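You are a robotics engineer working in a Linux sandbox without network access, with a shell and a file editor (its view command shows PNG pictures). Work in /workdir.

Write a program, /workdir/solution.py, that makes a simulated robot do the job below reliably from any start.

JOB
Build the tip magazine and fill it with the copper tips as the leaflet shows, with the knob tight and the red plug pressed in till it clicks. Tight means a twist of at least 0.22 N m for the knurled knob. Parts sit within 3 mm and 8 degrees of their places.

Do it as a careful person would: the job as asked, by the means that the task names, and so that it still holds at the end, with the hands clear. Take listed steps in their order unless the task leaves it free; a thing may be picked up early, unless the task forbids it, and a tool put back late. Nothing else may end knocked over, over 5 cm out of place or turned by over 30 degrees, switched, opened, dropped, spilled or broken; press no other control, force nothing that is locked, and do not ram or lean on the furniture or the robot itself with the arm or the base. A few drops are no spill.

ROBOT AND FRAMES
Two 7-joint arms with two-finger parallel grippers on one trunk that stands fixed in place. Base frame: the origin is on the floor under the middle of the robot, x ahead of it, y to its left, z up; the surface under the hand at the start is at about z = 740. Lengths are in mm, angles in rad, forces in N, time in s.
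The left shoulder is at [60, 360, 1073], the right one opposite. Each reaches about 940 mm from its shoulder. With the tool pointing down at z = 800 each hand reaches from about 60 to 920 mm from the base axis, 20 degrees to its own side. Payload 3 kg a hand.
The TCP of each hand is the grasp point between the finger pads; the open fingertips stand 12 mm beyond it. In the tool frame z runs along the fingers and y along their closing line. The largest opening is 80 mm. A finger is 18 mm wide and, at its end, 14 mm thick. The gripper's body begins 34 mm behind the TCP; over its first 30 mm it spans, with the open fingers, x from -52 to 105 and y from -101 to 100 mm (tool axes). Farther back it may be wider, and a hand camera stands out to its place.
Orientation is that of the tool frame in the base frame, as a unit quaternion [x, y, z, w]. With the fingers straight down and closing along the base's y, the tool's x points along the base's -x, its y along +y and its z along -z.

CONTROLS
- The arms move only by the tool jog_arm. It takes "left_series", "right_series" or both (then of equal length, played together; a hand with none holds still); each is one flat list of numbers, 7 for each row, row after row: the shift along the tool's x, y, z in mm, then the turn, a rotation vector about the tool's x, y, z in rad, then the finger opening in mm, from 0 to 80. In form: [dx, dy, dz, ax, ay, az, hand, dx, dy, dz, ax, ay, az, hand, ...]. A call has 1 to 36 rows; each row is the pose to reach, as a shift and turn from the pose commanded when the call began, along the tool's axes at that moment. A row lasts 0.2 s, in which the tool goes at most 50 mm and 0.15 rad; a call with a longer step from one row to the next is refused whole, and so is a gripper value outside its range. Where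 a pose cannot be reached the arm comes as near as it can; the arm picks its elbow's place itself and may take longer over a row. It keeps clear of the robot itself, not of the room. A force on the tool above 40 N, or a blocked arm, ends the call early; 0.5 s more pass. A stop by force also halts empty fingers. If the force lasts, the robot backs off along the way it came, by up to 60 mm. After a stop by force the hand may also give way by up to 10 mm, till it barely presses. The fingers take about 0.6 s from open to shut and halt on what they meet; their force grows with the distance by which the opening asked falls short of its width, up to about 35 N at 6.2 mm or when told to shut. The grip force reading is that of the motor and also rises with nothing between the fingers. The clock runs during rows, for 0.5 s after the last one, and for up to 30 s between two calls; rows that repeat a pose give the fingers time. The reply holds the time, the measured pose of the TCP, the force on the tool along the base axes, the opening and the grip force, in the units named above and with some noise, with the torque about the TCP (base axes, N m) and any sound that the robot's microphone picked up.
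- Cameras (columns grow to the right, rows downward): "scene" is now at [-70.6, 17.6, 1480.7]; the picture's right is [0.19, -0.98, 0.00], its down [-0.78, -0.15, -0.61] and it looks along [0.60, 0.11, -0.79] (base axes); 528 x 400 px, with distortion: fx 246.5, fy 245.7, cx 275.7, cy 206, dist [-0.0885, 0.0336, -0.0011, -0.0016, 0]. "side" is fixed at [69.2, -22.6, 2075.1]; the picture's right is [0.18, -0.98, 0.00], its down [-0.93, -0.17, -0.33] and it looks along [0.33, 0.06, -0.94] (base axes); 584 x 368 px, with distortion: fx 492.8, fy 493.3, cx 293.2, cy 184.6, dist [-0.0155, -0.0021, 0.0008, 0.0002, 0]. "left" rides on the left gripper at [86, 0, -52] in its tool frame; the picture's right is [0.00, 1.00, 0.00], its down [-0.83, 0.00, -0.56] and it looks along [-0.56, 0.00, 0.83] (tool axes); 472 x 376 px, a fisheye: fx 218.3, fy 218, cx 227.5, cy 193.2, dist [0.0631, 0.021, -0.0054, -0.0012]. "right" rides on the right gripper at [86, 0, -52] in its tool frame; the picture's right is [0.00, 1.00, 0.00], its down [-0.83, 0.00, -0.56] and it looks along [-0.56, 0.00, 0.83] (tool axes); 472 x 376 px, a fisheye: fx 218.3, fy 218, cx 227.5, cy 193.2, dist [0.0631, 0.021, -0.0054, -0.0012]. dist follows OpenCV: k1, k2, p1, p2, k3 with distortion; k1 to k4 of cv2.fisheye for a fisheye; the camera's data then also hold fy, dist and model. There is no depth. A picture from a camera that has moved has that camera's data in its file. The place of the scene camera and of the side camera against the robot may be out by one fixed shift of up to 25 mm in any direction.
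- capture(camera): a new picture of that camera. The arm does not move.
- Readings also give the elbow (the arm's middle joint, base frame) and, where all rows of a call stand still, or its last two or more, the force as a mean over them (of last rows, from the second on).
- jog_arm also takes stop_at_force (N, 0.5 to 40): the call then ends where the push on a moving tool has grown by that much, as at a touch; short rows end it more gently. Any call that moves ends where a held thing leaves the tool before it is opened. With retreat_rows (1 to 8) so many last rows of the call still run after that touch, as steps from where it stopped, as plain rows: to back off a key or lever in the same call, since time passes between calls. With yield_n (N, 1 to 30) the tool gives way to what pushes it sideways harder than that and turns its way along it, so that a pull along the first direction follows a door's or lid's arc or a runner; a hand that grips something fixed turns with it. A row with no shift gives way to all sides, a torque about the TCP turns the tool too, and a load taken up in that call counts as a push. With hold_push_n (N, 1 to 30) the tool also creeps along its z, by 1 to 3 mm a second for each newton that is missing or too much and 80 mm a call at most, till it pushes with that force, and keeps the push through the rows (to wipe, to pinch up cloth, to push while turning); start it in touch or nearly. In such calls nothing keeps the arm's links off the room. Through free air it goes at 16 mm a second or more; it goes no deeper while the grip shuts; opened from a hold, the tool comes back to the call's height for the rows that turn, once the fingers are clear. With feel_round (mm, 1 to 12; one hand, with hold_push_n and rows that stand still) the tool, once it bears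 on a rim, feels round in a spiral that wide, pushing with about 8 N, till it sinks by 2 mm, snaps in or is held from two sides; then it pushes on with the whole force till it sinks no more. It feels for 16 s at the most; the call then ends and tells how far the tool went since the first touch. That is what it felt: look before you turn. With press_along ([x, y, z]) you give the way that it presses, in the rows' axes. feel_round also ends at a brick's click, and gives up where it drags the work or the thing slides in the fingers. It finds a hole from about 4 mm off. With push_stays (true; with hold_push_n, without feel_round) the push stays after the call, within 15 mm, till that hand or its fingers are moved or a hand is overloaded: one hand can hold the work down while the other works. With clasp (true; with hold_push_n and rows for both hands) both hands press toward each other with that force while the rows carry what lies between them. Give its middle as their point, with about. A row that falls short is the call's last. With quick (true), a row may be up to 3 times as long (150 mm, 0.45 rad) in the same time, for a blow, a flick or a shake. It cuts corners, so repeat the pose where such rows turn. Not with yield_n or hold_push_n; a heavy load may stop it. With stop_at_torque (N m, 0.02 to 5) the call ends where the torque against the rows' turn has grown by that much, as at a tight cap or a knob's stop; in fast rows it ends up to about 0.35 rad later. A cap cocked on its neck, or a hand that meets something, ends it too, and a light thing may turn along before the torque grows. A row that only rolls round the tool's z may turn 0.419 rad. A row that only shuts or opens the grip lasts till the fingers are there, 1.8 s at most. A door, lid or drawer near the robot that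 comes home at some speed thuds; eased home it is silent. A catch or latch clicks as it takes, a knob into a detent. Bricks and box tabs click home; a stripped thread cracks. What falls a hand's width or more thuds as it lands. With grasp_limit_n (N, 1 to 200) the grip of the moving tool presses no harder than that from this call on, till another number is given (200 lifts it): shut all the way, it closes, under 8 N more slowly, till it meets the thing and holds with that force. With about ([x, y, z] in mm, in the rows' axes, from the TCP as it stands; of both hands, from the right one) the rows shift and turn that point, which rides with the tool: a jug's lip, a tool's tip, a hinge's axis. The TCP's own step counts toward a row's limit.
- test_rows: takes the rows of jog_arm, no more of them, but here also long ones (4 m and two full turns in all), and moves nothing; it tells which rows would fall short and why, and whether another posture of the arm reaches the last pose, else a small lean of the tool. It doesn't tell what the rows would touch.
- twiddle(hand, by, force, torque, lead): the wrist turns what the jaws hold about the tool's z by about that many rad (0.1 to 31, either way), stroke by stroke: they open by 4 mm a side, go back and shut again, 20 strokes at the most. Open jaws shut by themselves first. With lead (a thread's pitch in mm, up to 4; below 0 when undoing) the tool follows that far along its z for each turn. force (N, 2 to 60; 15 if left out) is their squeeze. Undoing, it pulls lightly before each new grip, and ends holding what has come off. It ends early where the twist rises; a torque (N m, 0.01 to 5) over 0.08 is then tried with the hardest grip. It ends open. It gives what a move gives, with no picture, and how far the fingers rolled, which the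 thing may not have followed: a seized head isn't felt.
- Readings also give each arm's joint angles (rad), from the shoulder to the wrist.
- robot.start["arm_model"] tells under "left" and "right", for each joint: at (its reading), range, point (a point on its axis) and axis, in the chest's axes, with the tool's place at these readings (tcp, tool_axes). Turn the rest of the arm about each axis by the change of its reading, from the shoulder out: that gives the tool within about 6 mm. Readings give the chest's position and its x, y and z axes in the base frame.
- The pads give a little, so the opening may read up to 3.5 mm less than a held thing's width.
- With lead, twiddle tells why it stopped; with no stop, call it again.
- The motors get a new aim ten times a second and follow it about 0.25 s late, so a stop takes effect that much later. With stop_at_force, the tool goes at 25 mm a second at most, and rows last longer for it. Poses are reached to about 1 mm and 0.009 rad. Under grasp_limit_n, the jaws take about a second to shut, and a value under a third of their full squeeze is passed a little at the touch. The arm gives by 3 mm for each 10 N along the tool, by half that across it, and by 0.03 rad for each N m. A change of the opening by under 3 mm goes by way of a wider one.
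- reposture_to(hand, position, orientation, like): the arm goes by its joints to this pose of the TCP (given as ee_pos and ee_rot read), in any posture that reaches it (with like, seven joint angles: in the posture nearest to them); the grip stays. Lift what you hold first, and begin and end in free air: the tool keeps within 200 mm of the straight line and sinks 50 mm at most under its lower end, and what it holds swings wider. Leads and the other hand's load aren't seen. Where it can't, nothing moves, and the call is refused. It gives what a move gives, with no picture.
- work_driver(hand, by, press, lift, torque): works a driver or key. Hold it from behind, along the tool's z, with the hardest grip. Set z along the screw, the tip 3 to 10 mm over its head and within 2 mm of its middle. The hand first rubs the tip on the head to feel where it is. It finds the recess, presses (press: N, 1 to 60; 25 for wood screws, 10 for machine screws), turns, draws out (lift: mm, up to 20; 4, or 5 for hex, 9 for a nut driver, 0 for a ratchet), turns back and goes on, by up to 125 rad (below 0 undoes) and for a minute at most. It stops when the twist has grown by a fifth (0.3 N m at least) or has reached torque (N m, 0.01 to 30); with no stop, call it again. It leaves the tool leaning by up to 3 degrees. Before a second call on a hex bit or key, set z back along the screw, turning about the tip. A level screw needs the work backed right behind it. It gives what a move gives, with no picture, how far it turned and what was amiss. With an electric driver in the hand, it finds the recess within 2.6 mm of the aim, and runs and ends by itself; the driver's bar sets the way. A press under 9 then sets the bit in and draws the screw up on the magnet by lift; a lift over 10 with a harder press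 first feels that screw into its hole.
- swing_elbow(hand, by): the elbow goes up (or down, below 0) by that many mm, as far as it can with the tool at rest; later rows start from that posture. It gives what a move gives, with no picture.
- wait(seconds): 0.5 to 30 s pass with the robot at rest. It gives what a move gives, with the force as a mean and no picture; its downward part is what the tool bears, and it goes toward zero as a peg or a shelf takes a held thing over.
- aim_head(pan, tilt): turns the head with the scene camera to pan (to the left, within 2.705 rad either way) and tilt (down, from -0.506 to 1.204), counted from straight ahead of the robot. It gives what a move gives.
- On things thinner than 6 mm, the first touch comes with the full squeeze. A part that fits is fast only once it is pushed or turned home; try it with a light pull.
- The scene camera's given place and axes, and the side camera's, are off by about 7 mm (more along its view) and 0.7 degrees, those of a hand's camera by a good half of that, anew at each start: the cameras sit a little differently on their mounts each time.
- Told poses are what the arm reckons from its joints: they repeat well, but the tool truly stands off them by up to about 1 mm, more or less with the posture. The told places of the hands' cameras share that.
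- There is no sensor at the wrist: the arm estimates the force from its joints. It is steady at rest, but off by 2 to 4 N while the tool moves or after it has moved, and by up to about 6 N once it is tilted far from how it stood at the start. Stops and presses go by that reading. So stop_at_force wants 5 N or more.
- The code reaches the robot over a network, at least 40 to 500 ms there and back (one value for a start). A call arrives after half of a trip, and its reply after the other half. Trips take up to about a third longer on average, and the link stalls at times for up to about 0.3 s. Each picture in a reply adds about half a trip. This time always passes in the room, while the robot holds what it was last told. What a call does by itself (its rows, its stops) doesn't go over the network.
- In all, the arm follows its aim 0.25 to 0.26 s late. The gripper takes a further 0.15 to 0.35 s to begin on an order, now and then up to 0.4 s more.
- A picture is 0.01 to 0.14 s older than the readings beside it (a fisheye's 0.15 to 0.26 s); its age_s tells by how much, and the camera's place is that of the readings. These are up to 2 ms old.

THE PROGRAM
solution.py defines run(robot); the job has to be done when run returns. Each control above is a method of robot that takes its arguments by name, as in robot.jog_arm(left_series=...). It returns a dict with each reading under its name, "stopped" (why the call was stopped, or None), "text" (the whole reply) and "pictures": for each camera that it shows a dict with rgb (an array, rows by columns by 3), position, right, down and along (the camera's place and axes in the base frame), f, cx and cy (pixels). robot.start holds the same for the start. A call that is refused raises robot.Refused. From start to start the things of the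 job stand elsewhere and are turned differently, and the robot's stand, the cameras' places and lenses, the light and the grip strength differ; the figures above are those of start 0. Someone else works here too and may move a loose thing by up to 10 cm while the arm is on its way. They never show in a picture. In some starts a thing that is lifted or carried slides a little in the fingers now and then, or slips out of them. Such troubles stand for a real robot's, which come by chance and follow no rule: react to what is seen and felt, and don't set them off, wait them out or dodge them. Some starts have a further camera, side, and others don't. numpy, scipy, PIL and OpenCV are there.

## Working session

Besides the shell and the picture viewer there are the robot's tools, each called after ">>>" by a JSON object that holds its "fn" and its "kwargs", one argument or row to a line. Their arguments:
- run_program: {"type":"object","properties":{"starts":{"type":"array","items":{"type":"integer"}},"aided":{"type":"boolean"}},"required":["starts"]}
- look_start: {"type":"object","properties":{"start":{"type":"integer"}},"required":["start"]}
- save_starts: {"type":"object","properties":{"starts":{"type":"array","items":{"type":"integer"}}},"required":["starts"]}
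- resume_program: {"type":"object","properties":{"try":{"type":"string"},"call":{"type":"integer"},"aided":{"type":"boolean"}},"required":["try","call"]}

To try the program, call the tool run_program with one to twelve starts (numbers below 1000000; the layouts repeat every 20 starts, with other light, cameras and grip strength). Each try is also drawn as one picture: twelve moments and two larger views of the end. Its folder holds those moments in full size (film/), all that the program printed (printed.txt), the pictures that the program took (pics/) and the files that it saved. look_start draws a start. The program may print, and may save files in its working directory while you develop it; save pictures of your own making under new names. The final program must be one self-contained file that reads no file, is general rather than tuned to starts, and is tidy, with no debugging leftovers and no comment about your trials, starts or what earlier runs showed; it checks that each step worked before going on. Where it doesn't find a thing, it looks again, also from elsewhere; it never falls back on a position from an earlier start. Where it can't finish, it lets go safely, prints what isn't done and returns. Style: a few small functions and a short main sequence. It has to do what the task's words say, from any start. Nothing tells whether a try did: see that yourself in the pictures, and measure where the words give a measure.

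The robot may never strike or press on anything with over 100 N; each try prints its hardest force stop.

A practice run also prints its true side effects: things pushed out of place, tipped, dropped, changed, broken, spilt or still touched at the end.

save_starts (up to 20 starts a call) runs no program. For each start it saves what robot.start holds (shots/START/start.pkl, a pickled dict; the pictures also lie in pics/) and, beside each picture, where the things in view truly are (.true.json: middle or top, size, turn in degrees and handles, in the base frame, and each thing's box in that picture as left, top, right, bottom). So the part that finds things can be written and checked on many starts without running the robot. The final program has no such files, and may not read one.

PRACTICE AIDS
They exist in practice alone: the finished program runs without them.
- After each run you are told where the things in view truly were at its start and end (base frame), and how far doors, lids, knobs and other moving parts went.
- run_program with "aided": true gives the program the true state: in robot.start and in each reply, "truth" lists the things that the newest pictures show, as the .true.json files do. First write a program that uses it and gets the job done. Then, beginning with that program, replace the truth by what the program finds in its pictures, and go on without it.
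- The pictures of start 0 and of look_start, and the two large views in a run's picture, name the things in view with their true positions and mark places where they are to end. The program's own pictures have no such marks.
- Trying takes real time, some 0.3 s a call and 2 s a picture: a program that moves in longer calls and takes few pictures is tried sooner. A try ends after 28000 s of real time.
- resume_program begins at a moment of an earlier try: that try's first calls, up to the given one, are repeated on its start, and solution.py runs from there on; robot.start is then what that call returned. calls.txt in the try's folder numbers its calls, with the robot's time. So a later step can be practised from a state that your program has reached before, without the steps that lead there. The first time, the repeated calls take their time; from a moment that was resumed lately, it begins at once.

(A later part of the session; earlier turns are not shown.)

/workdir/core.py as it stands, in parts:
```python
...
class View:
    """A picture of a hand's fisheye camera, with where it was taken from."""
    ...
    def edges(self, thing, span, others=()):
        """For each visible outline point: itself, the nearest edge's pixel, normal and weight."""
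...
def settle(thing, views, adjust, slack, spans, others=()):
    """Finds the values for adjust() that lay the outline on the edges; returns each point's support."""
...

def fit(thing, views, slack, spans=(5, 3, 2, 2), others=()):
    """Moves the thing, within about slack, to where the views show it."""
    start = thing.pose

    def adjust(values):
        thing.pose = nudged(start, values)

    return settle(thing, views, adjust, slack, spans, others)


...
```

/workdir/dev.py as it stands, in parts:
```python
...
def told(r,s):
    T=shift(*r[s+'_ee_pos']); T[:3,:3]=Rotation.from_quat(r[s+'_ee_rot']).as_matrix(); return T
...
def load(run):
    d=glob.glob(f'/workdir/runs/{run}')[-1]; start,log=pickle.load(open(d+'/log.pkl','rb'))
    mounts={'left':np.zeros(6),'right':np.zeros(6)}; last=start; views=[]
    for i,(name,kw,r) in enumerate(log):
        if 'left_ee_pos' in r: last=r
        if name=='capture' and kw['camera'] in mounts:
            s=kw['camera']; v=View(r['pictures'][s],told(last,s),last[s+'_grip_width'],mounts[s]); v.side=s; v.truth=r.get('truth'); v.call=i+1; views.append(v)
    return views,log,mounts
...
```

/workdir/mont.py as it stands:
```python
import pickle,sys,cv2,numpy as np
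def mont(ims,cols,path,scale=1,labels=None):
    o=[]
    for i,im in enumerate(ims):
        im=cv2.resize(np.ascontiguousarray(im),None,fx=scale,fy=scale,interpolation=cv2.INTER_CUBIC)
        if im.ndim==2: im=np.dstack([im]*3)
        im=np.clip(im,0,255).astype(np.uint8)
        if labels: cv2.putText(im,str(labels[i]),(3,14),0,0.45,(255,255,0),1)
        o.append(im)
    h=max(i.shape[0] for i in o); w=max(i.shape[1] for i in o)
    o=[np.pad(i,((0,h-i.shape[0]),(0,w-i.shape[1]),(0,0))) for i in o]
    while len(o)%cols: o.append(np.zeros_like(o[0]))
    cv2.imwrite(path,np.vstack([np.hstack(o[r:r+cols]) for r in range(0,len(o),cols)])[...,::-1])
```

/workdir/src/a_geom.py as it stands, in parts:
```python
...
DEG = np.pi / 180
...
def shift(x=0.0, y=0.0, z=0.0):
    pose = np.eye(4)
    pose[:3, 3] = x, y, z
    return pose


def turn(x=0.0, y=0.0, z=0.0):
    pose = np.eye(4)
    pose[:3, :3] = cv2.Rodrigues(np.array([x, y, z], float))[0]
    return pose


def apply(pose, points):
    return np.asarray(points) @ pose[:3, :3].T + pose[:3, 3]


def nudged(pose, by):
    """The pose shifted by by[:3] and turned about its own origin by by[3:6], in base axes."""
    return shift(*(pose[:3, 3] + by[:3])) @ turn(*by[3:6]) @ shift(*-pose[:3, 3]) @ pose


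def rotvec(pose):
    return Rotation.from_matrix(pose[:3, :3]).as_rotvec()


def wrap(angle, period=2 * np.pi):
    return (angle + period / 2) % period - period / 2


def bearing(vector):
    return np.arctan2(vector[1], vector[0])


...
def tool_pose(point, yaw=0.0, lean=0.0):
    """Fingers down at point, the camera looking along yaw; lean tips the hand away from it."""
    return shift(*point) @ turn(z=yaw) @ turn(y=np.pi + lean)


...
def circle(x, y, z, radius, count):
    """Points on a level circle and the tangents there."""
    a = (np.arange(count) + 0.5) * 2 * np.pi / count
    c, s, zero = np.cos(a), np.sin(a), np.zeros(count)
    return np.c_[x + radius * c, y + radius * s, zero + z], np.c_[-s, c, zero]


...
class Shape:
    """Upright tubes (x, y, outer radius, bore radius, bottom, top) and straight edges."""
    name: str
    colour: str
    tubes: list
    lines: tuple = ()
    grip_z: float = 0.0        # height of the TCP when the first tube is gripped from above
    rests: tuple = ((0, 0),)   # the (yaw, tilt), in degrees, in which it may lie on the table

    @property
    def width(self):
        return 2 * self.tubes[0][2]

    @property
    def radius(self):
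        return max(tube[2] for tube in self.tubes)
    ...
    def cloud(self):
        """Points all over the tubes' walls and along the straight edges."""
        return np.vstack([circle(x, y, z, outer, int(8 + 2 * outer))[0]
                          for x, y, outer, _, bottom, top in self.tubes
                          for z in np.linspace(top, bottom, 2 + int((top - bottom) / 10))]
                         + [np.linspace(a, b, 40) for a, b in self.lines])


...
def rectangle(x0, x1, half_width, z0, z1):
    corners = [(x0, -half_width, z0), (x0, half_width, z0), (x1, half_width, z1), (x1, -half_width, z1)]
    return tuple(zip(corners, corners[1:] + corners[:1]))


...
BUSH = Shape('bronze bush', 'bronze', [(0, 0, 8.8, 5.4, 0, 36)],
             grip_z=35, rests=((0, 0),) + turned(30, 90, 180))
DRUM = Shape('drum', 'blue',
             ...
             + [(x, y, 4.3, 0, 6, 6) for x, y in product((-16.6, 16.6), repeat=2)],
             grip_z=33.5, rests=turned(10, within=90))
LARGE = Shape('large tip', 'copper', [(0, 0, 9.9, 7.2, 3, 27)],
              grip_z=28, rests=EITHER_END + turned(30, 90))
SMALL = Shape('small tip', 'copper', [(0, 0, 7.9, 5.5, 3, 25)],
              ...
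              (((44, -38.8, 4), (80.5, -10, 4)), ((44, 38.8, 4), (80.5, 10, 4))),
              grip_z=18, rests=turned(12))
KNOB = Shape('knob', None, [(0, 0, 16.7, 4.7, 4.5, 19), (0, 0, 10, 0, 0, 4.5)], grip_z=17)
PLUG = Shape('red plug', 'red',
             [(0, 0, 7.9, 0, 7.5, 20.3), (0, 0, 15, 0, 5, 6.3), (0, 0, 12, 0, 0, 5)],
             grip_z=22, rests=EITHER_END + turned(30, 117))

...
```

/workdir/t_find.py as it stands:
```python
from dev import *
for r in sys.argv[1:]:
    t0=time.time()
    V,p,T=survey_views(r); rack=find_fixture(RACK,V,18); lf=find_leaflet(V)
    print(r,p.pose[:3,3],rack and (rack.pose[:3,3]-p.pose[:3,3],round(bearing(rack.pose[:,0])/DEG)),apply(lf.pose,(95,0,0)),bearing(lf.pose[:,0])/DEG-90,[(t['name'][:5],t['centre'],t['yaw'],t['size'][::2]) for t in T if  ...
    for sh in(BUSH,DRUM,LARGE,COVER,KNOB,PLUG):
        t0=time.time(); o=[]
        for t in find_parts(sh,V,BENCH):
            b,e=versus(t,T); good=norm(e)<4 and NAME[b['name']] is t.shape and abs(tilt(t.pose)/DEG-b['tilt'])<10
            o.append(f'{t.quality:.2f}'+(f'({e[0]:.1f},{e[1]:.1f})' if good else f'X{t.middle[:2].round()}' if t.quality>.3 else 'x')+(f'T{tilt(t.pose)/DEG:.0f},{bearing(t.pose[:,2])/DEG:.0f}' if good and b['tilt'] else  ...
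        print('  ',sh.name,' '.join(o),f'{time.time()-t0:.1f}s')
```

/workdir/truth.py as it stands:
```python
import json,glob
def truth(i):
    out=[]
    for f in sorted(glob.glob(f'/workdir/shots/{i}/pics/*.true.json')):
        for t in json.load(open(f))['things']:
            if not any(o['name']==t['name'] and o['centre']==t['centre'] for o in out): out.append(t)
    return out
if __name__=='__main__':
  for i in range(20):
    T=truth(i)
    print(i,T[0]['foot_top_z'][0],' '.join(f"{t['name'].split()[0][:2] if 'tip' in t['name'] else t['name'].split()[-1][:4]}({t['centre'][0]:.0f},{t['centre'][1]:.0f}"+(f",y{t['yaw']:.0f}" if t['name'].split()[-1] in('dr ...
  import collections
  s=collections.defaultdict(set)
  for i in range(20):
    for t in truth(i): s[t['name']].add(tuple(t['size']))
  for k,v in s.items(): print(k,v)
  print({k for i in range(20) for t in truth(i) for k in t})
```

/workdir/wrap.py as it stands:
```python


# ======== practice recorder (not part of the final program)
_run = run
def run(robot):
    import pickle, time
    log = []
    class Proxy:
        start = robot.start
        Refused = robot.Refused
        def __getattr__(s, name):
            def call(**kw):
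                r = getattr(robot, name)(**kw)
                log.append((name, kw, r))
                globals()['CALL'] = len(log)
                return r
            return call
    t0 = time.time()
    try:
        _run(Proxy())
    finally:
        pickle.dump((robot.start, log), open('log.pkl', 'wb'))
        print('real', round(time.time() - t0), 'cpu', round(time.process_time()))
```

```bash
cd /workdir; (python3 t_find.py 005_start1 005_start4 > /tmp/a.txt 2>&1 &  python3 t_find.py 005_start10 005_start11 > /tmp/b.txt 2>&1; wait); cat /tmp/a.txt /tmp/b.txt; python3 truth.py | head -20
```

```text
005_start1 [577.34 170.52 755.  ] (array([ -34.23, -235.55,  -15.07]), 0) [877.56 210.5  740.  ] -80.0 [('leafl', [878.0, 212.0, 873.0], -80.0, [420.0, 265.0]), ('steel', [888.0, 630.0, 761.0], -90.0, [150.0, 42.0]), ('clipb', [888.0, -310.0, 749.0], -82.0, [228.0, 18.0])] 4.1
   bronze bush 0.50(0.6,0.5) 0.3s
   drum 0.71(0.3,-1.1) 0.14x 0.09x 0.07x 1.6s
   large tip 0.58(-0.1,-0.1)T90,86 0.55(-0.4,-1.3) 0.54(0.2,0.7) 0.53(-0.2,0.7) 0.49(-0.0,-0.7) 0.42(-0.5,-0.7) 0.41(-0.7,-0.5) 0.41(-0.2,0.0) 0.27x 0.05x 2.6s
   cover 0.54(0.1,-0.8) 0.7s
   knob 0.78(0.2,-0.6) 0.36X[598. 410.] 0.3s
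   red plug 0.62(0.3,0.4) 0.4s
005_start4 [677.66  20.18 755.  ] (array([ -35.22, -235.12,  -14.54]), 0) [954.77 -14.63 740.  ] -94.0 [('steel', [988.0, 480.0, 761.0], -90.0, [150.0, 42.0]), ('leafl', [956.0, -18.0, 873.0], -93.0, [420.0, 265.0]), ('clipb', [988.0, -460.0, 749.0], -82.0, [228.0, 18.0])] 4.0
   bronze bush 0.46(-0.5,-0.7) 0.13x 0.11x 0.08x 0.07x 0.06x 0.06x 0.05x 0.05x 0.05x 0.05x 0.04x 0.04x 0.03x 0.03x 0.03x 0.02x 1.8s
   drum 0.55(-0.5,-1.2) 0.8s
   large tip 0.55(-1.1,-0.2) 0.52(-0.5,0.1) 0.52(-1.1,0.2) 0.51(-1.6,-0.6) 0.47(-0.7,0.5) 0.47(-1.4,-0.2) 0.46(-0.8,-0.5) 0.45(-1.5,-1.6) 0.17x 2.6s
   cover 0.52(-1.2,-0.6) 0.7s
   knob 0.69(-1.3,0.5) 0.49X[1010.  519.] 0.41X[1067.  617.] 0.37X[ 668. -284.] 0.32X[ 668. -147.] 0.30X[739. 230.] 0.4s
   red plug 0.57(-1.2,-0.4) 0.4s
005_start10 [577.93  70.15 755.  ] (array([ -35.38, -235.02,  -15.28]), 0) [882.77  91.37 740.  ] -94.0 [('leafl', [885.0, 94.0, 873.0], -94.0, [420.0, 265.0]), ('steel', [888.0, 530.0, 761.0], -90.0, [150.0, 42.0]), ('clipb', [888.0, -410.0, 749.0], -82.0, [228.0, 18.0])] 3.9
   bronze bush 0.52(-0.6,-0.7) 0.3s
   drum 0.64(-0.2,0.3) 0.7s
   large tip 0.60(-0.5,-0.1)T90,6 0.59(0.4,0.3) 0.56(-1.2,-0.6) 0.55(-0.1,0.0) 0.53(-0.3,0.8) 0.49(-0.4,0.0) 0.49(0.6,-0.7) 0.47(-0.4,-0.4) 0.39X[1019.   89.] 0.13x 2.6s
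   cover 0.52(-0.8,-0.3) 0.7s
   knob 0.67(-0.3,0.1) 0.39X[443. 320.] 0.38X[407. 248.] 0.35X[584. 333.] 0.34X[567. -95.] 0.33X[ 568. -235.] 0.31X[392. 281.] 0.29x 0.28x 0.28x 0.22x 0.22x 0.5s
   red plug 0.71(-0.4,-0.2) 0.4s
005_start11 [677.16 169.91 755.  ] (array([ -34.66, -235.  ,  -15.13]), 0) [966.08  84.78 740.  ] -98.0 [('steel', [988.0, 630.0, 761.0], -90.0, [150.0, 42.0]), ('leafl', [968.0, 89.0, 873.0], -98.0, [420.0, 265.0]), ('clipb', [988.0, -310.0, 749.0], -82.0, [228.0, 18.0])] 4.0
   bronze bush 0.57(0.5,0.1) 0.25x 0.23x 0.17x 0.16x 0.16x 0.16x 0.13x 0.13x 0.13x 0.13x 0.12x 0.07x 0.07x 0.06x 0.06x 0.05x 0.05x 0.04x 1.7s
   drum 0.59(1.2,-0.6) 0.08x 0.08x 1.2s
   large tip 0.53(-0.9,-0.7) 0.52(-2.1,-1.8) 0.51(-1.9,-0.3) 0.50(0.4,-0.9) 0.49(-0.7,-1.0) 0.48(-1.8,-0.6) 0.45(-0.1,0.6) 0.43(-0.5,0.9) 0.12x 0.08x 0.08x 2.9s
   cover 0.46(-1.9,-1.9) 0.7s
   knob 0.70(-1.1,-0.4) 0.45X[943. 427.] 0.43X[684. 465.] 0.39X[ 269. -180.] 0.3s
   red plug 0.68(-1.3,-2.1) 0.4s
0 740.0 bush(439,53) drum(454,276,y-177) la(408,-76) sm(433,-158) la(341,-91) sm(731,49) la(632,-129) sm(783,-197) la(323,-158) sm(469,-37) cove(688,308,y-89) knob(667,195) plug(721,-4) leaf(880,68,y-92)
1 740.0 bush(648,39) drum(339,289,y150) la(395,70) sm(432,-169) la(537,58,TILT90) sm(406,122) la(688,-59) sm(457,183) la(627,-26) sm(636,-175) cove(592,423,y37) knob(454,30) plug(708,76) leaf(878,212,y-80)
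2 740.0 bush(643,147) drum(536,206,y108) la(689,-199) sm(453,-44) la(432,-172) sm(387,-256) la(502,-259) sm(739,-149) la(760,-299) sm(461,-87) cove(740,278,y-52) knob(783,71) plug(506,-65)
3 740.0 bush(712,70) drum(429,218,y-43) la(658,-266) sm(401,-277) la(599,201) sm(650,-79) la(350,26) sm(421,-182) la(460,-3) sm(616,-31) cove(700,314,y-82) knob(476,-340) plug(441,71) leaf(868,-18,y-89)
4 740.0 bush(540,-18) drum(547,201,y-38) la(734,-149) sm(804,-98) la(667,-360) sm(697,-207) la(682,-92) sm(425,-190) la(734,-267) sm(740,-312) cove(732,245,y33) knob(475,-180) plug(522,-89)
5 740.0 bush(419,7) drum(467,202,y-60) la(375,-113) sm(674,-259) la(441,-204) sm(407,51) la(670,-320) sm(710,-199) la(459,-143) sm(719,-73) cove(661,347,y-129) knob(644,-119) plug(712,2) leaf(888,-54,y-83)
6 740.0 bush(644,158) drum(381,159,y-159) la(445,-227) sm(657,-179) la(391,11) sm(616,-281) la(462,-7) sm(401,-184) la(630,-359) sm(432,-300) cove(699,302,y148) knob(651,-111) plug(666,-275) leaf(848,-46,y-95)
7 740.0 bush(451,160) drum(433,393,y96) la(695,282) sm(531,-201) la(696,-58) sm(719,155) la(669,-167) sm(438,66) la(425,-175) sm(393,11) cove(698,438,y-3) knob(350,148) plug(647,24) clip(888,-310) leaf(876,100,y-98)
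8 740.0 bush(764,119) drum(470,154,y126) la(516,-248) sm(647,-336) la(498,-109) sm(495,-163) la(676,-199) sm(731,-356) la(680,-152) sm(443,-213) cove(738,251,y0) knob(736,-277) plug(762,-15)
9 740.0 bush(342,109) drum(546,254,y160) la(707,112) sm(596,146) la(632,-122) sm(644,-211) la(440,46) sm(391,-14) la(662,-268) sm(502,-335) cove(807,254,y70) knob(708,-121) plug(461,-99) leaf(857,-76,y-89)
10 740.0 bush(569,241) drum(438,273,y-5) la(474,-67) sm(438,109) la(715,-26) sm(409,14) la(577,-46,TILT90) sm(432,-185) la(630,-137) sm(672,-141) cove(583,349,y-3) knob(742,-199) plug(727,113) leaf(885,94,y-94)
11 740.0 bush(540,264) drum(645,463,y-79) la(549,204) sm(734,18) la(817,241) sm(575,156) la(492,-21) sm(723,-65) la(597,-228) sm(773,-93) cove(928,423,y125) knob(682,42) plug(722,-256)
12 740.0 bush(599,198) drum(466,331,y-172) la(620,-165) sm(684,103) la(674,-81) sm(673,-218) la(401,7) sm(667,-166) la(363,-109) sm(403,-58) cove(707,372,y-71) knob(452,-6) plug(517,-296)
13 740.0 bush(622,333) drum(405,284,y104) la(656,-77) sm(709,184) la(467,-114) sm(434,55) la(668,17) sm(700,-128) la(601,47) sm(549,-224) cove(633,440,y91) knob(456,173) plug(480,56) leaf(864,54,y-89)
14 740.0 bush(736,148) drum(576,261,y26) la(721,-153) sm(495,73) la(668,-233) sm(484,-214) la(435,-101) sm(517,-117) la(500,-11) sm(446,-57) cove(771,293,y-169) knob(429,-278) plug(719,-99) leaf(942,-68,y-87)
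15 740.0 bush(377,92) drum(552,317,y69) la(365,-211) sm(663,-73) la(572,-348) sm(718,12) la(621,-259) sm(359,-90) la(628,-212) sm(629,-136) cove(839,333,y-42) knob(506,188) plug(693,-191) leaf(891,-14,y-100) clip(888,-410)
16 740.0 bush(511,328) drum(412,456,y38) la(628,27) sm(389,55) la(746,-97) sm(727,24) la(577,-188,TILT90) sm(423,220) la(408,175) sm(412,-146) cove(648,382,y-30) knob(407,-12) plug(478,-241) leaf(862,207,y-89)
17 740.0 bush(512,-38) drum(548,417,y114) la(429,17) sm(688,187) la(458,74) sm(538,106) la(686,-142) sm(693,-103) la(766,71) sm(717,-322) cove(729,361,y-85) knob(756,-198) plug(526,-121)
18 740.0 bush(559,219) drum(445,237,y1) la(524,-90,TILT90) sm(684,-107) la(572,-394) sm(635,-212) la(471,-65) sm(444,-184) la(689,-275) sm(473,-313) cove(688,274,y1) knob(376,55) plug(554,148) leaf(868,68,y-92)
19 740.0 bush(457,203) drum(517,443,y-30) la(695,-24) sm(399,76) la(558,-44) sm(592,-252) la(437,-182) sm(397,-304) la(518,-299) sm(464,-58) cove(743,340,y-179) knob(448,110) plug(681,-116)
```

View /workdir/start0/pics/000_scene.png

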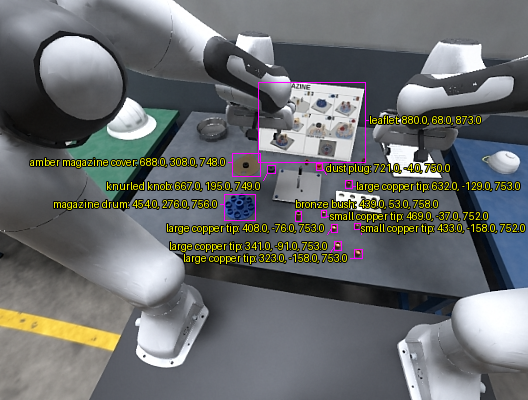

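```bash
cd /workdir; ls v runs runs/002_start0/pics runs/003_start0/pics | head -120
```

```text
runs:
002_start0
003_start0
004_start0
005_start1
005_start10
005_start11
005_start4

runs/002_start0/pics:
000_left.json
000_left.png
000_right.json
000_right.png
000_scene.json
000_scene.png
000_side.json
000_side.png
004_left.json
004_left.png
006_left.json
006_left.png
008_left.json
008_left.png
011_left.json
011_left.png
013_left.json
013_left.png
015_left.json
015_left.png
018_left.json
018_left.png
020_left.json
020_left.png
022_left.json
022_left.png
025_left.json
025_left.png
027_left.json
027_left.png
029_left.json
029_left.png
032_left.json
032_left.png
037_left.json
037_left.png
039_left.json
039_left.png
041_left.json
041_left.png
045_left.json
045_left.png
047_left.json
047_left.png
050_left.json
050_left.png
054_left.json
054_left.png
056_left.json
056_left.png
058_left.json
058_left.png
062_left.json
062_left.png
064_left.json
064_left.png
067_left.json
067_left.png
070_left.json
070_left.png
073_left.json
073_left.png
075_left.json
075_left.png
079_left.json
079_left.png
082_left.json
082_left.png
084_left.json
084_left.png
088_left.json
088_left.png
090_left.json
090_left.png

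runs/003_start0/pics:
000_left.json
000_left.png
000_right.json
000_right.png
000_scene.json
000_scene.png
000_side.json
000_side.png
004_right.json
004_right.png
006_right.json
006_right.png
008_right.json
008_right.png
010_right.json
010_right.png
013_right.json
013_right.png
015_right.json
015_right.png
020_right.json
020_right.png
022_right.json
022_right.png
026_right.json
026_right.png
028_right.json
028_right.png
031_right.json
031_right.png
034_right.json
034_right.png
037_right.json
037_right.png
```

```bash
cd /workdir; ls -la v; python3 - <<'E'
import cv2
ims=[cv2.imread(f'runs/002_start0/pics/{k}_left.png') for k in ('004','006','008')]
import numpy as np
cv2.imwrite('v/b.png',np.hstack([cv2.resize(i,None,fx=1.4,fy=1.4,interpolation=cv2.INTER_CUBIC) for i in ims]))
E
```

```text
total 11544
drwxr-xr-x 2 agent agent    4096 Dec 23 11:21 .
drwxr-xr-x 8 agent agent    4096 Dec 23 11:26 ..
-rw-r--r-- 1 agent agent  919179 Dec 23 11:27 a.png
-rw-r--r-- 1 agent agent  922417 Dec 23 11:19 b.png
-rw-r--r-- 1 agent agent  168467 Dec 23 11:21 bush.png
-rw-r--r-- 1 agent agent  344746 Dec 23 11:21 knob.png
-rw-r--r-- 1 agent agent 2276785 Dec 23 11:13 leaf.png
-rw-r--r-- 1 agent agent  281287 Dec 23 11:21 plug.png
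-rw-r--r-- 1 agent agent 3295751 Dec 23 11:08 side0.png
-rw-r--r-- 1 agent agent 3147754 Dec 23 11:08 side1.png
-rw-r--r-- 1 agent agent  162329 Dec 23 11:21 tip.png
-rw-r--r-- 1 agent agent  271339 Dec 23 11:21 tip2.png
```

View /workdir/v/b.png

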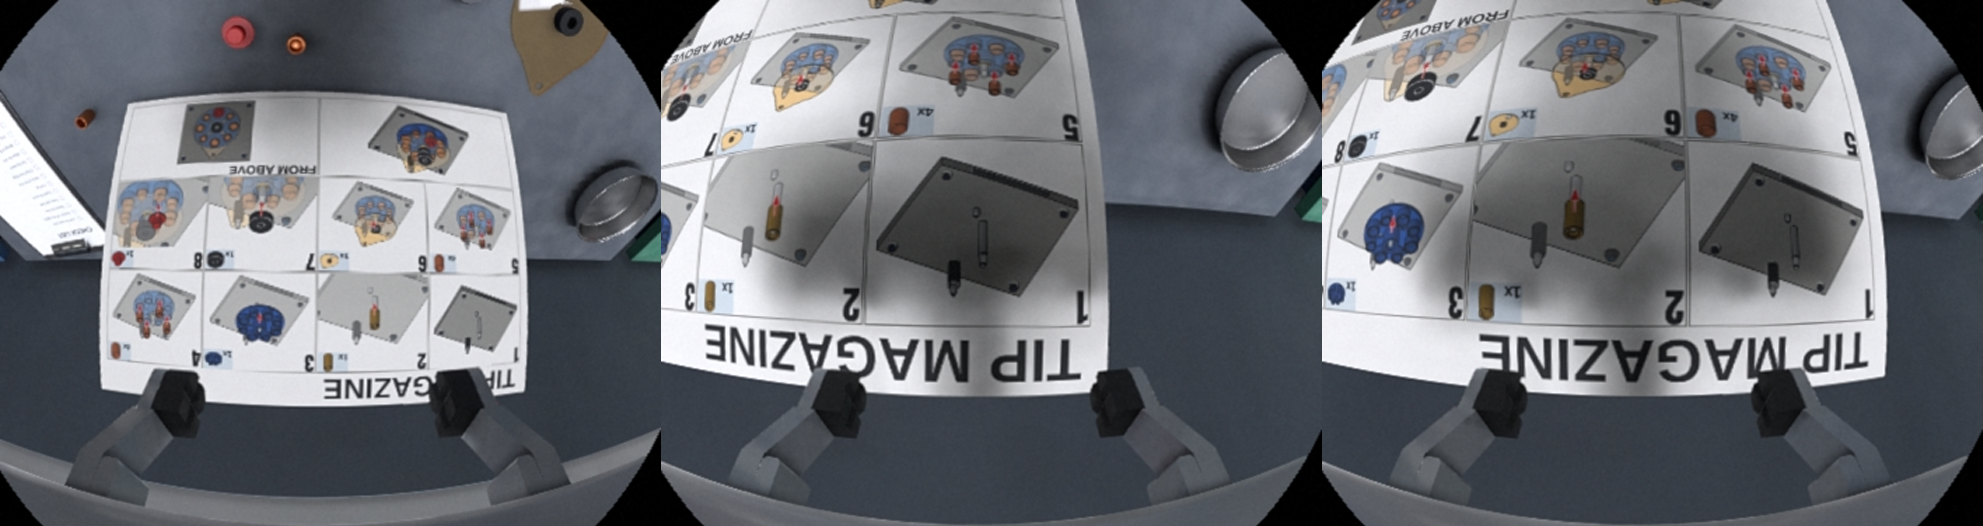

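```bash
cd /workdir; python3 - <<'E'
import re
s=open('src/a_geom.py').read()
s=s.replace('''def nudged(pose, by):
    """The pose shifted by by[:3] and turned about its own origin by by[3:6], in base axes."""
    return shift(*(pose[:3, 3] + by[:3])) @ turn(*by[3:6]) @ shift(*-pose[:3, 3]) @ pose
''','''def nudged(pose, by, frame=None):
    """The pose shifted by by[:3] and turned by by[3:6]: in a frame, or about itself in base axes."""
    frame = shift(*pose[:3, 3]) if frame is None else frame
    return frame @ shift(*by[:3]) @ turn(*by[3:6]) @ inv(frame) @ pose
''')
s=s.replace('''    rests: tuple = ((0, 0),) ''','''    entry: float = 0.0         # how far above its seat it begins to go on or in
    rests: tuple = ((0, 0),) ''')
s=s.replace('''        """Points all over the tubes' walls and along the straight edges."""
        return np.vstack([circle(x, y, z, outer, int(8 + 2 * outer))[0]
                          for x, y, outer, _, bottom, top in self.tubes
                          for z in np.linspace(top, bottom, 2 + int((top - bottom) / 10))]
                         + [np.linspace(a, b, 40) for a, b in self.lines])
''','''        """Points all over the tubes' walls and the face between the first two straight edges."""
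        pieces = [circle(x, y, z, outer, int(8 + 2 * outer))[0]
                  for x, y, outer, _, bottom, top in self.tubes
                  for z in np.linspace(top, bottom, 2 + int((top - bottom) / 10))]
        if self.lines:
            pieces += list(np.linspace(*(np.linspace(a, b, 36) for a, b in self.lines[:2]), 36))
        return np.vstack(pieces)
''')
s=s.replace('''    corners = [(x0, -half_width, z0), (x0, half_width, z0), (x1, half_width, z1), (x1, -half_width, z1)]
    return tuple(zip(corners, corners[1:] + corners[:1]))
''','''    a, b, c, d = ((x, y, z) for x, z in ((x0, z0), (x1, z1)) for y in (-half_width, half_width))
    return (a, b), (c, d), (a, c), (b, d)
''')
s=s.replace("grip_z=35, rests","grip_z=35, entry=64, rests").replace("grip_z=33.5, rests","grip_z=33.5, entry=64, rests").replace("grip_z=28, rests","grip_z=28, entry=14, rests").replace("grip_z=18, rests","grip_z=18, entry=28, rests").replace("grip_z=17)","grip_z=17, entry=12)").replace("grip_z=22, rests","grip_z=22, entry=5, rests")
open('src/a_geom.py','w').write(s)
s=open('src/b_vision.py').read()
s=s.replace('''def fit(thing, views, slack, spans=(5, 3, 2, 2), others=()):''','''def fit(thing, views, slack, spans=(5, 3, 2, 2), others=(), frame=None):''').replace('''        thing.pose = nudged(start, values)

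    return settle(thing''','''        thing.pose = nudged(start, values, frame)

    return settle(thing''')
open('src/b_vision.py','w').write(s)
E
cat > src/d_hand.py <<'E'
# ---------------------------------------------------------------- hands

class Hand:
    """One arm with its gripper and camera."""

    def __init__(self, robot, side):
        self.robot, self.side, self.reply = robot, side, robot.start
        self.sign = 1 if side == 'left' else -1
        self.shoulder = np.add(robot.start['chest position'], robot.start['arm_model'][side]['point'][0])
        self.opening = 80.0
        self.mount = np.zeros(6)
        self.held = None   # the part in the fingers, with its pose in the tool frame

    def read(self, name):
        return np.array(self.reply[f'{self.side}_{name}'], float)

    @property
    def pose(self):
        return shift(*self.read('ee_pos')) @ turn(*Rotation.from_quat(self.read('ee_rot')).as_rotvec())

    def outward(self, pose):
        return bearing(pose[:3, 3] - self.shoulder)

    def coordinates(self, pose):
        """Place, yaw, lean and roll, with the yaw counted within the wrist's range."""
        yaw, lean, roll = Rotation.from_matrix((pose @ turn(y=-np.pi))[:3, :3]).as_euler('ZYX')
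        middle = self.outward(pose) - self.sign * np.pi / 4
        return np.r_[pose[:3, 3], middle + wrap(yaw - middle), lean, roll]

    def strain(self, pose):
        """How near the arm is to its limits at this pose: under 1 it reaches it with the elbow up."""
        x, y, z = apply(inv(pose), self.shoulder)
        to_shoulder = np.hypot(x, y) - 88, z + 207
        stretch = norm(to_shoulder)
        bend = np.arccos(min(1, (stretch ** 2 + 393 ** 2 - 327 ** 2) / (2 * 393 * stretch))) - bearing(to_shoulder)
        yaw, lean, roll = self.coordinates(pose)[3:] - (self.outward(pose), 0, 0)
        askew = abs(yaw) / (25 * DEG) if abs(lean) > 10 * DEG else abs(yaw + self.sign * np.pi / 4) / (145 * DEG)
        return max(abs(stretch - 470) / 235, bend / (105 * DEG), askew, abs(roll) / (10 * DEG))

    def do(self, control, **arguments):
        self.reply = getattr(self.robot, control)(**arguments)
        return self.reply

    def path(self, goals, step=45.0):
        """The rows' poses from here through the goals."""
        path = [self.coordinates(self.pose)]
        for goal in goals:
            way = self.coordinates(goal) - path[-1]
            count = int(max(norm(way[:3]) / step, np.abs(way[3:]).sum() / 0.14)) + 1
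            path += [path[-1] + way * (k + 1) / count for k in range(count)]
        return [shift(*c[:3]) @ turn(z=c[3]) @ turn(y=c[4]) @ turn(x=c[5]) @ turn(y=np.pi) for c in path[1:]]

    def move(self, *goals, opening=None, step=45.0, rest=0, **options):
        """Goes through the goals by step mm a row, then rests; returns whether nothing stopped it."""
        self.opening = self.opening if opening is None else float(opening)
        path = [self.pose] + self.path(goals, step)
        path += path[-1:] * rest
        for first in range(1, len(path), 36):
            rows = [[*row[:3, 3], *rotvec(row), self.opening]
                    for row in inv(path[first - 1]) @ path[first:first + 36]]
            self.do('jog_arm', **{f'{self.side}_series': np.ravel(rows).tolist()}, **options)
            if self.reply['stopped'] or 'out of reach' in self.reply['text']:
                return False
        return True

    def look(self):
        picture = self.robot.capture(camera=self.side)['pictures'][self.side]
        return View(picture, self.pose, float(self.read('grip_width')), self.mount)


E
cat > exp4.py <<'E'
def run(robot):
    np.set_printoptions(precision=2,suppress=True,linewidth=170)
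    h=Hand(robot,'left'); r=Hand(robot,'right'); r.move(tool_pose((400,-520,1000)))
    def go(g,**k):
        h.move(g,**k); print((h.pose-g)[:3,3],rotvec(h.pose@inv(g))*1e3,h.read('force'),h.reply['t'],h.reply['stopped'] or '')
    for p,yaw in(((577,70,930),0),((700,-40,930),-2.0),((400,200,930),1.0)):
        g=tool_pose(p,yaw); print('--',p)
        go(g,rest=2); go(g); go(g)
        g=shift(.5,0,0)@g; go(g); g=shift(0,-.5,0)@g; go(g); go(g)
        print('down')
        g=shift(z=-10)@g; go(g,stop_at_force=6)
        g=shift(z=-30)@g; go(g,stop_at_force=6); go(g)
        g=shift(z=-30)@g; go(g,stop_at_force=6,step=2)
E
python3 -c "import dev"; cat core.py exp4.py wrap.py > solution.py
```

```text
(no output)
```

>>> {"fn": "run_program", "kwargs": {
  "starts": [0],
  "aided": true
}}

```text
start 0: the program ran to its end; ended at 50 s after 31 calls; force stops 0; side effects: none; picture: runs/006_start0/film.png
truly, at the start (base frame, mm): bronze bush middle [439.0, 53.0, 758.0], turned -79.0 degrees; magazine drum middle [454.0, 276.0, 756.0], turned -177.0 degrees; large copper tip middle [408.0, -76.0, 753.0], turned 74.0 degrees; small copper tip middle [433.0, -158.0, 752.0], turned -17.0 degrees; large copper tip middle [341.0, -91.0, 753.0], turned -89.0 degrees; small copper tip middle [731.0, 49.0, 752.0], turned 121.0 degrees; large copper tip middle [632.0, -129.0, 753.0], turned -18.0 degrees; small copper tip middle [783.0, -197.0, 752.0], turned 176.0 degrees; large copper tip middle [323.0, -158.0, 753.0], turned 157.0 degrees; small copper tip middle [469.0, -37.0, 752.0], turned -1.0 degrees; amber magazine cover middle [688.0, 308.0, 748.0], turned -89.0 degrees; knurled knob middle [667.0, 195.0, 749.0], turned 100.0 degrees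; dust plug middle [721.0, -4.0, 750.0], turned 51.0 degrees; leaflet middle [880.0, 68.0, 873.0], turned -92.0 degrees
truly, at the end (base frame, mm): bronze bush middle [439.0, 53.0, 758.0], turned -79.0 degrees; magazine drum middle [454.0, 276.0, 756.0], turned -177.0 degrees; large copper tip middle [408.0, -76.0, 753.0], turned 74.0 degrees; small copper tip middle [433.0, -158.0, 752.0], turned -17.0 degrees; large copper tip middle [341.0, -91.0, 753.0], turned -89.0 degrees; small copper tip middle [731.0, 49.0, 752.0], turned 121.0 degrees; large copper tip middle [632.0, -129.0, 753.0], turned -18.0 degrees; small copper tip middle [783.0, -197.0, 752.0], turned 176.0 degrees; large copper tip middle [323.0, -158.0, 753.0], turned 157.0 degrees; small copper tip middle [469.0, -37.0, 752.0], turned -1.0 degrees; amber magazine cover middle [688.0, 308.0, 748.0], turned -89.0 degrees; knurled knob middle [667.0, 195.0, 749.0], turned 100.0 degrees; dust plug middle [721.0, -4.0, 750.0], turned 51.0 degrees
-- (577, 70, 930)
[-0.2 -0.7  0.6] [2. 2. 0.] [-0.1  0.7 -0.1] 4.1 
[ 0.6  0.6 -0.3] [0. 2. 0.] [-0.8 -0.3 -0.1] 5.0 
[-0.2 -0.6 -0.3] [2. 2. 0.] [-0.1  0.9 -0.3] 5.8 
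[ 0.   0.6 -0.2] [-8. -8. -0.] [-0.2  0.7 -0.3] 6.7 
[ 0.2 -0.1  0.4] [2. 2. 0.] [ 0.3  0.6 -1. ] 7.8 
[0.2 0.  0.5] [2. 2. 0.] [-0.8  0.4 -0.7] 8.6 
down
[-0.1 -0.2 -0.5] [2. 2. 0.] [0.3 0.7 0.5] 9.7 
[-0.1  0.2 -0.3] [2. 2. 0.] [-0.3 -0.8 -0.1] 11.6 
[-0.2  0.4  0. ] [-8. -8. -0.] [0.5 0.1 0.2] 12.4 
[ 0.3 -0.1  0. ] [-0.  0.  2.] [-0.6  1.   0.1] 16.3 
-- (700, -40, 930)
[ 0.  -1.  -0.3] [ 7.81  2.64 -2.76] [-1.6 -0.6  0.5] 20.4 
[-0.4  0.5 -0.2] [-1.08  1.68 -1.08] [-0.5  1.  -0.1] 21.3 
[-0.1 -0.3 -0.1] [-1.08  1.68 -1.08] [ 0.8  0.4 -0.8] 22.1 
[0.7 0.  0.1] [-1.08  1.68 -1.08] [-0.5  0.4 -0.2] 23.0 
[0.5 0.  0.9] [-1.21 -5.53  4.45] [0.4 1.1 0.4] 23.9 
[-1.5 -0.4 -0.7] [ 0.48 -4.45  4.45] [-1.3  1.2  0. ] 24.8 
down
[0.2 0.6 0.2] [-0.48  4.45 -2.76] [-1.3 -0.1  1.6] 25.8 
[ 1.2 -0.2  0.1] [-2.16  3.37 -2.76] [-0.4  0.4 -0.2] 27.7 
[-0.9  0.7  0. ] [-1.2  -5.53 -2.76] [-0.2  0.9  0.4] 28.6 
[-0.1 -0.6 -0.3] [2.89 6.6  3.36] [0.1 0.2 1. ] 32.5 
-- (400, 200, 930)
[-0.4  0.5 -1.1] [-2.39 -8.14  3.32] [ 1.1 -0.6  0. ] 38.0 
[ 0.1 -0.7  0.2] [5.27 2.88 1.57] [-1.   0.3 -0.1] 38.8 
[-0.1  0.3 -0.2] [-4.47 -0.16 -7.37] [-0.1 -0.2 -1.8] 39.7 
[-0.5  0.3  0. ] [5.27 2.88 1.57] [0.3 0.7 0.6] 40.6 
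[ 0.6 -0.5  0.2] [-4.47 -0.16  1.57] [0.  0.4 0.1] 41.5 
[ 0.6 -0.4  0.2] [-4.47 -0.16  1.57] [-0.2  0.2  0.1] 42.3 
down
[-0.8  0.5 -0.4] [5.27 2.88 1.57] [ 0.2 -0.5  0.2] 43.4 
[0.3 0.1 0.1] [ 0.16 -4.47 -5.62] [0.2 0.3 0. ] 45.3 
[ 0.2  0.  -0.1] [-1.92  3.51  6.04] [0.6 0.1 0.3] 46.2 
[-0.1  0.2  0.5] [-1.59 -5.43 -5.62] [1.2 0.8 0.5] 49.9 
real 36 cpu 0
```

```bash
cd /workdir; python3 - <<'E'
from dev import *
start,log=pickle.load(open('runs/006_start0/log.pkl','rb'))
cmd=told(start,'left')
for n,kw,r in log[1:]:
    row=np.array(kw['left_series']).reshape(-1,7)[-1]
    cmd=cmd@shift(*row[:3])@turn(*row[3:6])
    m=told(r,'left')
    print(row[:3],(row[3:6]*1e3).round(),'| meas-cmd',(m-cmd)[:3,3].round(1),(rotvec(m@inv(cmd))*1e3).round(),r['left_ee_rot'],r['left_joint angles'])
print(log[3][2]['text'])
E
```

```text
[ -24.46 -129.66   80.09] [ 2. -2.  0.] | meas-cmd [-0.2 -0.7  0.6] [2. 2. 0.] [0.0, 1.0, 0.001, -0.001] [0.354, 0.312, 0.164, 2.042, -0.07, 0.794, 0.56]
[-0.2  0.7  0.6] [ 2. -2.  0.] | meas-cmd [ 0.4 -0.1  0.3] [ 2.  4. -0.] [0.0, 1.0, 0.0, -0.001] [0.353, 0.314, 0.162, 2.044, -0.07, 0.792, 0.559]
[ 0.6 -0.6 -0.3] [-0. -2.  0.] | meas-cmd [ 0.2 -0.7  0. ] [4. 6. 0.] [0.0, 1.0, 0.001, -0.001] [0.354, 0.312, 0.164, 2.044, -0.072, 0.792, 0.56]
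[-0.7  0.6 -0.3] [ 2. -2. -0.] | meas-cmd [ 0.2 -0.1 -0.2] [-4. -2. -0.] [0.0, 1.0, -0.004, 0.004] [0.351, 0.309, 0.164, 2.054, -0.07, 0.775, 0.557]
[-0.   -1.1  -0.19] [-8.  8.  0.] | meas-cmd [ 0.4 -0.2  0.2] [-2.  0. -0.] [0.0, 1.0, 0.001, -0.001] [0.354, 0.314, 0.164, 2.04, -0.072, 0.794, 0.56]
[0.2 0.1 0.4] [ 2. -2.  0.] | meas-cmd [ 0.6 -0.2  0.7] [ 0.  2. -0.] [0.0, 1.0, 0.001, -0.001] [0.354, 0.312, 0.164, 2.04, -0.07, 0.794, 0.56]
[ 0.18 -0.02 10.5 ] [ 2. -2.  0.] | meas-cmd [ 0.5 -0.4  0.2] [ 2.  4. -0.] [0.0, 1.0, 0.001, -0.001] [0.356, 0.332, 0.162, 2.046, -0.075, 0.771, 0.564]
[-0.16  0.14 29.5 ] [ 2. -2.  0.] | meas-cmd [ 0.3 -0.1 -0.1] [4. 6. 0.] [0.0, 1.0, 0.001, -0.001] [0.36, 0.386, 0.155, 2.054, -0.089, 0.71, 0.572]
[-0.1 -0.2 -0.3] [ 2. -2.  0.] | meas-cmd [ 0.1  0.3 -0.1] [-4. -2. -0.] [0.0, 1.0, -0.004, 0.004] [0.36, 0.38, 0.155, 2.066, -0.087, 0.691, 0.571]
[ 0.04 -0.16 30.  ] [-8.  8.  0.] | meas-cmd [ 0.4  0.  -0.1] [-4. -2.  2.] [-0.001, 1.0, 0.0, 0.0] [0.367, 0.443, 0.145, 2.058, -0.103, 0.648, 0.581]
[-121.98 -109.64  -70.  ] [   0.   -0. 2002.] | meas-cmd [ 0.5 -0.4  0.3] [ 4.  1. -1.] [0.842, 0.539, 0.001, -0.004] [0.262, 0.871, 0.463, 1.194, -0.386, 1.168, -1.269]
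[ 0.91 -0.42 -0.29] [-6. -6. -3.] | meas-cmd [0.1 0.1 0.1] [ 3.  2. -2.] [0.842, 0.54, -0.001, 0.0] [0.253, 0.862, 0.468, 1.211, -0.38, 1.152, -1.271]
[-0.29  0.57 -0.2 ] [-1.  2. -1.] | meas-cmd [ 0.  -0.2 -0. ] [ 2.  4. -3.] [0.842, 0.54, -0.001, 0.0] [0.255, 0.866, 0.466, 1.206, -0.38, 1.155, -1.271]
[ 0.52  0.42 -0.1 ] [-1.  2. -1.] | meas-cmd [ 0.7 -0.2  0.1] [ 1.  6. -4.] [0.842, 0.54, -0.001, 0.0] [0.255, 0.867, 0.466, 1.199, -0.38, 1.157, -1.272]
[-0.75 -0.43  0.1 ] [-1.  2. -1.] | meas-cmd [ 1.2 -0.2  1. ] [-1.  0.  0.] [0.84, 0.542, 0.002, 0.002] [0.258, 0.864, 0.464, 1.204, -0.384, 1.152, -1.262]
[-0.21 -0.46  0.9 ] [ 6. -1.  4.] | meas-cmd [-0.3 -0.6  0.3] [-0. -4.  5.] [0.84, 0.542, 0.002, 0.001] [0.257, 0.86, 0.464, 1.215, -0.384, 1.147, -1.26]
[0.96 1.17 9.31] [ 4. -2.  4.] | meas-cmd [-0.1 -0.   0.5] [-1.  0.  2.] [0.842, 0.539, -0.002, -0.001] [0.257, 0.881, 0.463, 1.203, -0.384, 1.145, -1.274]
[-0.56  0.19 30.2 ] [-4.  2. -3.] | meas-cmd [ 1.1 -0.3  0.6] [-3.  4. -1.] [0.842, 0.539, -0.002, 0.0] [0.264, 0.922, 0.45, 1.21, -0.394, 1.098, -1.267]
[-0.32 -1.17  0.1 ] [-2.  3. -3.] | meas-cmd [0.2 0.4 0.6] [-4. -2. -3.] [0.842, 0.539, 0.002, 0.002] [0.26, 0.909, 0.449, 1.234, -0.4, 1.08, -1.26]
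[-0.3   0.94 30.01] [ 6. -1. -3.] | meas-cmd [ 0.2 -0.3  0.3] [-1.  5. -0.] [0.841, 0.542, -0.002, -0.003] [0.274, 0.963, 0.433, 1.21, -0.407, 1.058, -1.253]
[  95.47 -373.66  -67.62] [   -1.   -11. -2997.] | meas-cmd [0.1 0.3 0.3] [-4. -4.  3.] [-0.481, 0.877, -0.003, 0.003] [0.25, -0.276, 0.206, 2.789, 0.094, 0.616, 1.375]
[ 0.2  -0.61 -1.1 ] [-8.  2.  3.] | meas-cmd [ 0.2 -0.4  0.5] [ 2. -1.  5.] [-0.48, 0.877, 0.003, 0.0] [0.248, -0.271, 0.209, 2.779, 0.089, 0.635, 1.381]
[-0.54  0.46  0.2 ] [5. 3. 2.] | meas-cmd [ 0.1 -0.1  0.3] [-3. -1. -3.] [-0.476, 0.879, -0.002, -0.001] [0.253, -0.274, 0.202, 2.784, 0.099, 0.628, 1.36]
[-0.08 -0.67 -0.2 ] [-3. -4. -7.] | meas-cmd [-0.4  0.2  0.3] [ 3.  2. -1.] [-0.48, 0.877, 0.003, 0.0] [0.246, -0.272, 0.209, 2.78, 0.089, 0.635, 1.379]
[ 0.4  -0.85 -0.01] [5. 3. 2.] | meas-cmd [ 0.2 -0.3  0.5] [-2.  2.  1.] [-0.48, 0.877, -0.002, -0.001] [0.251, -0.271, 0.206, 2.779, 0.099, 0.628, 1.37]
[-0.1   0.78  0.2 ] [-3. -4.  2.] | meas-cmd [ 0.8 -0.7  0.7] [-6.  2.  2.] [-0.48, 0.877, -0.002, -0.001] [0.25, -0.271, 0.206, 2.779, 0.099, 0.628, 1.37]
[-0.05  0.75 10.2 ] [-3. -4.  2.] | meas-cmd [ 0.  -0.2  0.3] [-1.  5.  4.] [-0.48, 0.877, 0.003, 0.0] [0.244, -0.244, 0.213, 2.787, 0.086, 0.599, 1.382]
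[ 0.08 -1.1  29.59] [5. 3. 2.] | meas-cmd [ 0.2 -0.2  0.4] [-1.  0. -2.] [-0.477, 0.879, -0.001, 0.002] [0.234, -0.15, 0.222, 2.801, 0.066, 0.483, 1.389]
[0.25 0.2  0.1 ] [-4.  3. -6.] | meas-cmd [ 0.4 -0.2  0.3] [-3.  4.  4.] [-0.482, 0.876, 0.0, -0.002] [0.234, -0.148, 0.22, 2.798, 0.075, 0.492, 1.389]
[ 0.    0.11 29.9 ] [ 2. -4.  6.] | meas-cmd [ 0.2 -0.1  0.8] [-4. -2. -1.] [-0.477, 0.879, -0.002, 0.002] [0.22, -0.049, 0.227, 2.806, 0.024, 0.377, 1.419]
t: 5.8
left_ee_pos: [576.8, 69.4, 929.7]
left_ee_rot: [0.0, 1.0, 0.001, -0.001]
left_force: [-0.1, 0.9, -0.3]
left_ft_torque: [-0.12, -0.06, -0.11]
left_grip_width: 80.0
left_grasp_force: 0.0
left_joint angles: [0.354, 0.312, 0.164, 2.044, -0.072, 0.792, 0.56]
left_elbow: [219.0, 286.9, 1349.0]
right_ee_pos: [399.6, -519.8, 999.8]
right_ee_rot: [-0.001, 1.0, 0.0, 0.0]
right_force: [1.2, -0.3, 0.2]
right_ft_torque: [0.11, 0.13, 0.04]
right_grip_width: 80.0
right_grasp_force: 0.0
right_joint angles: [-0.147, -0.454, -0.302, 2.712, -0.171, 0.871, -0.311]
right_elbow: [-10.1, -374.0, 1391.8]
left joints allow a turn about the tool's z of: [4.712, -1.571]
chest position: [-0.1, -0.1, 1073.1]
chest axes: [[1.0, 0.0, 0.0], [0.0, 1.0, 0.0], [0.0, 0.0, 1.0]]
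head pan, tilt: [0.187, 0.913]
```

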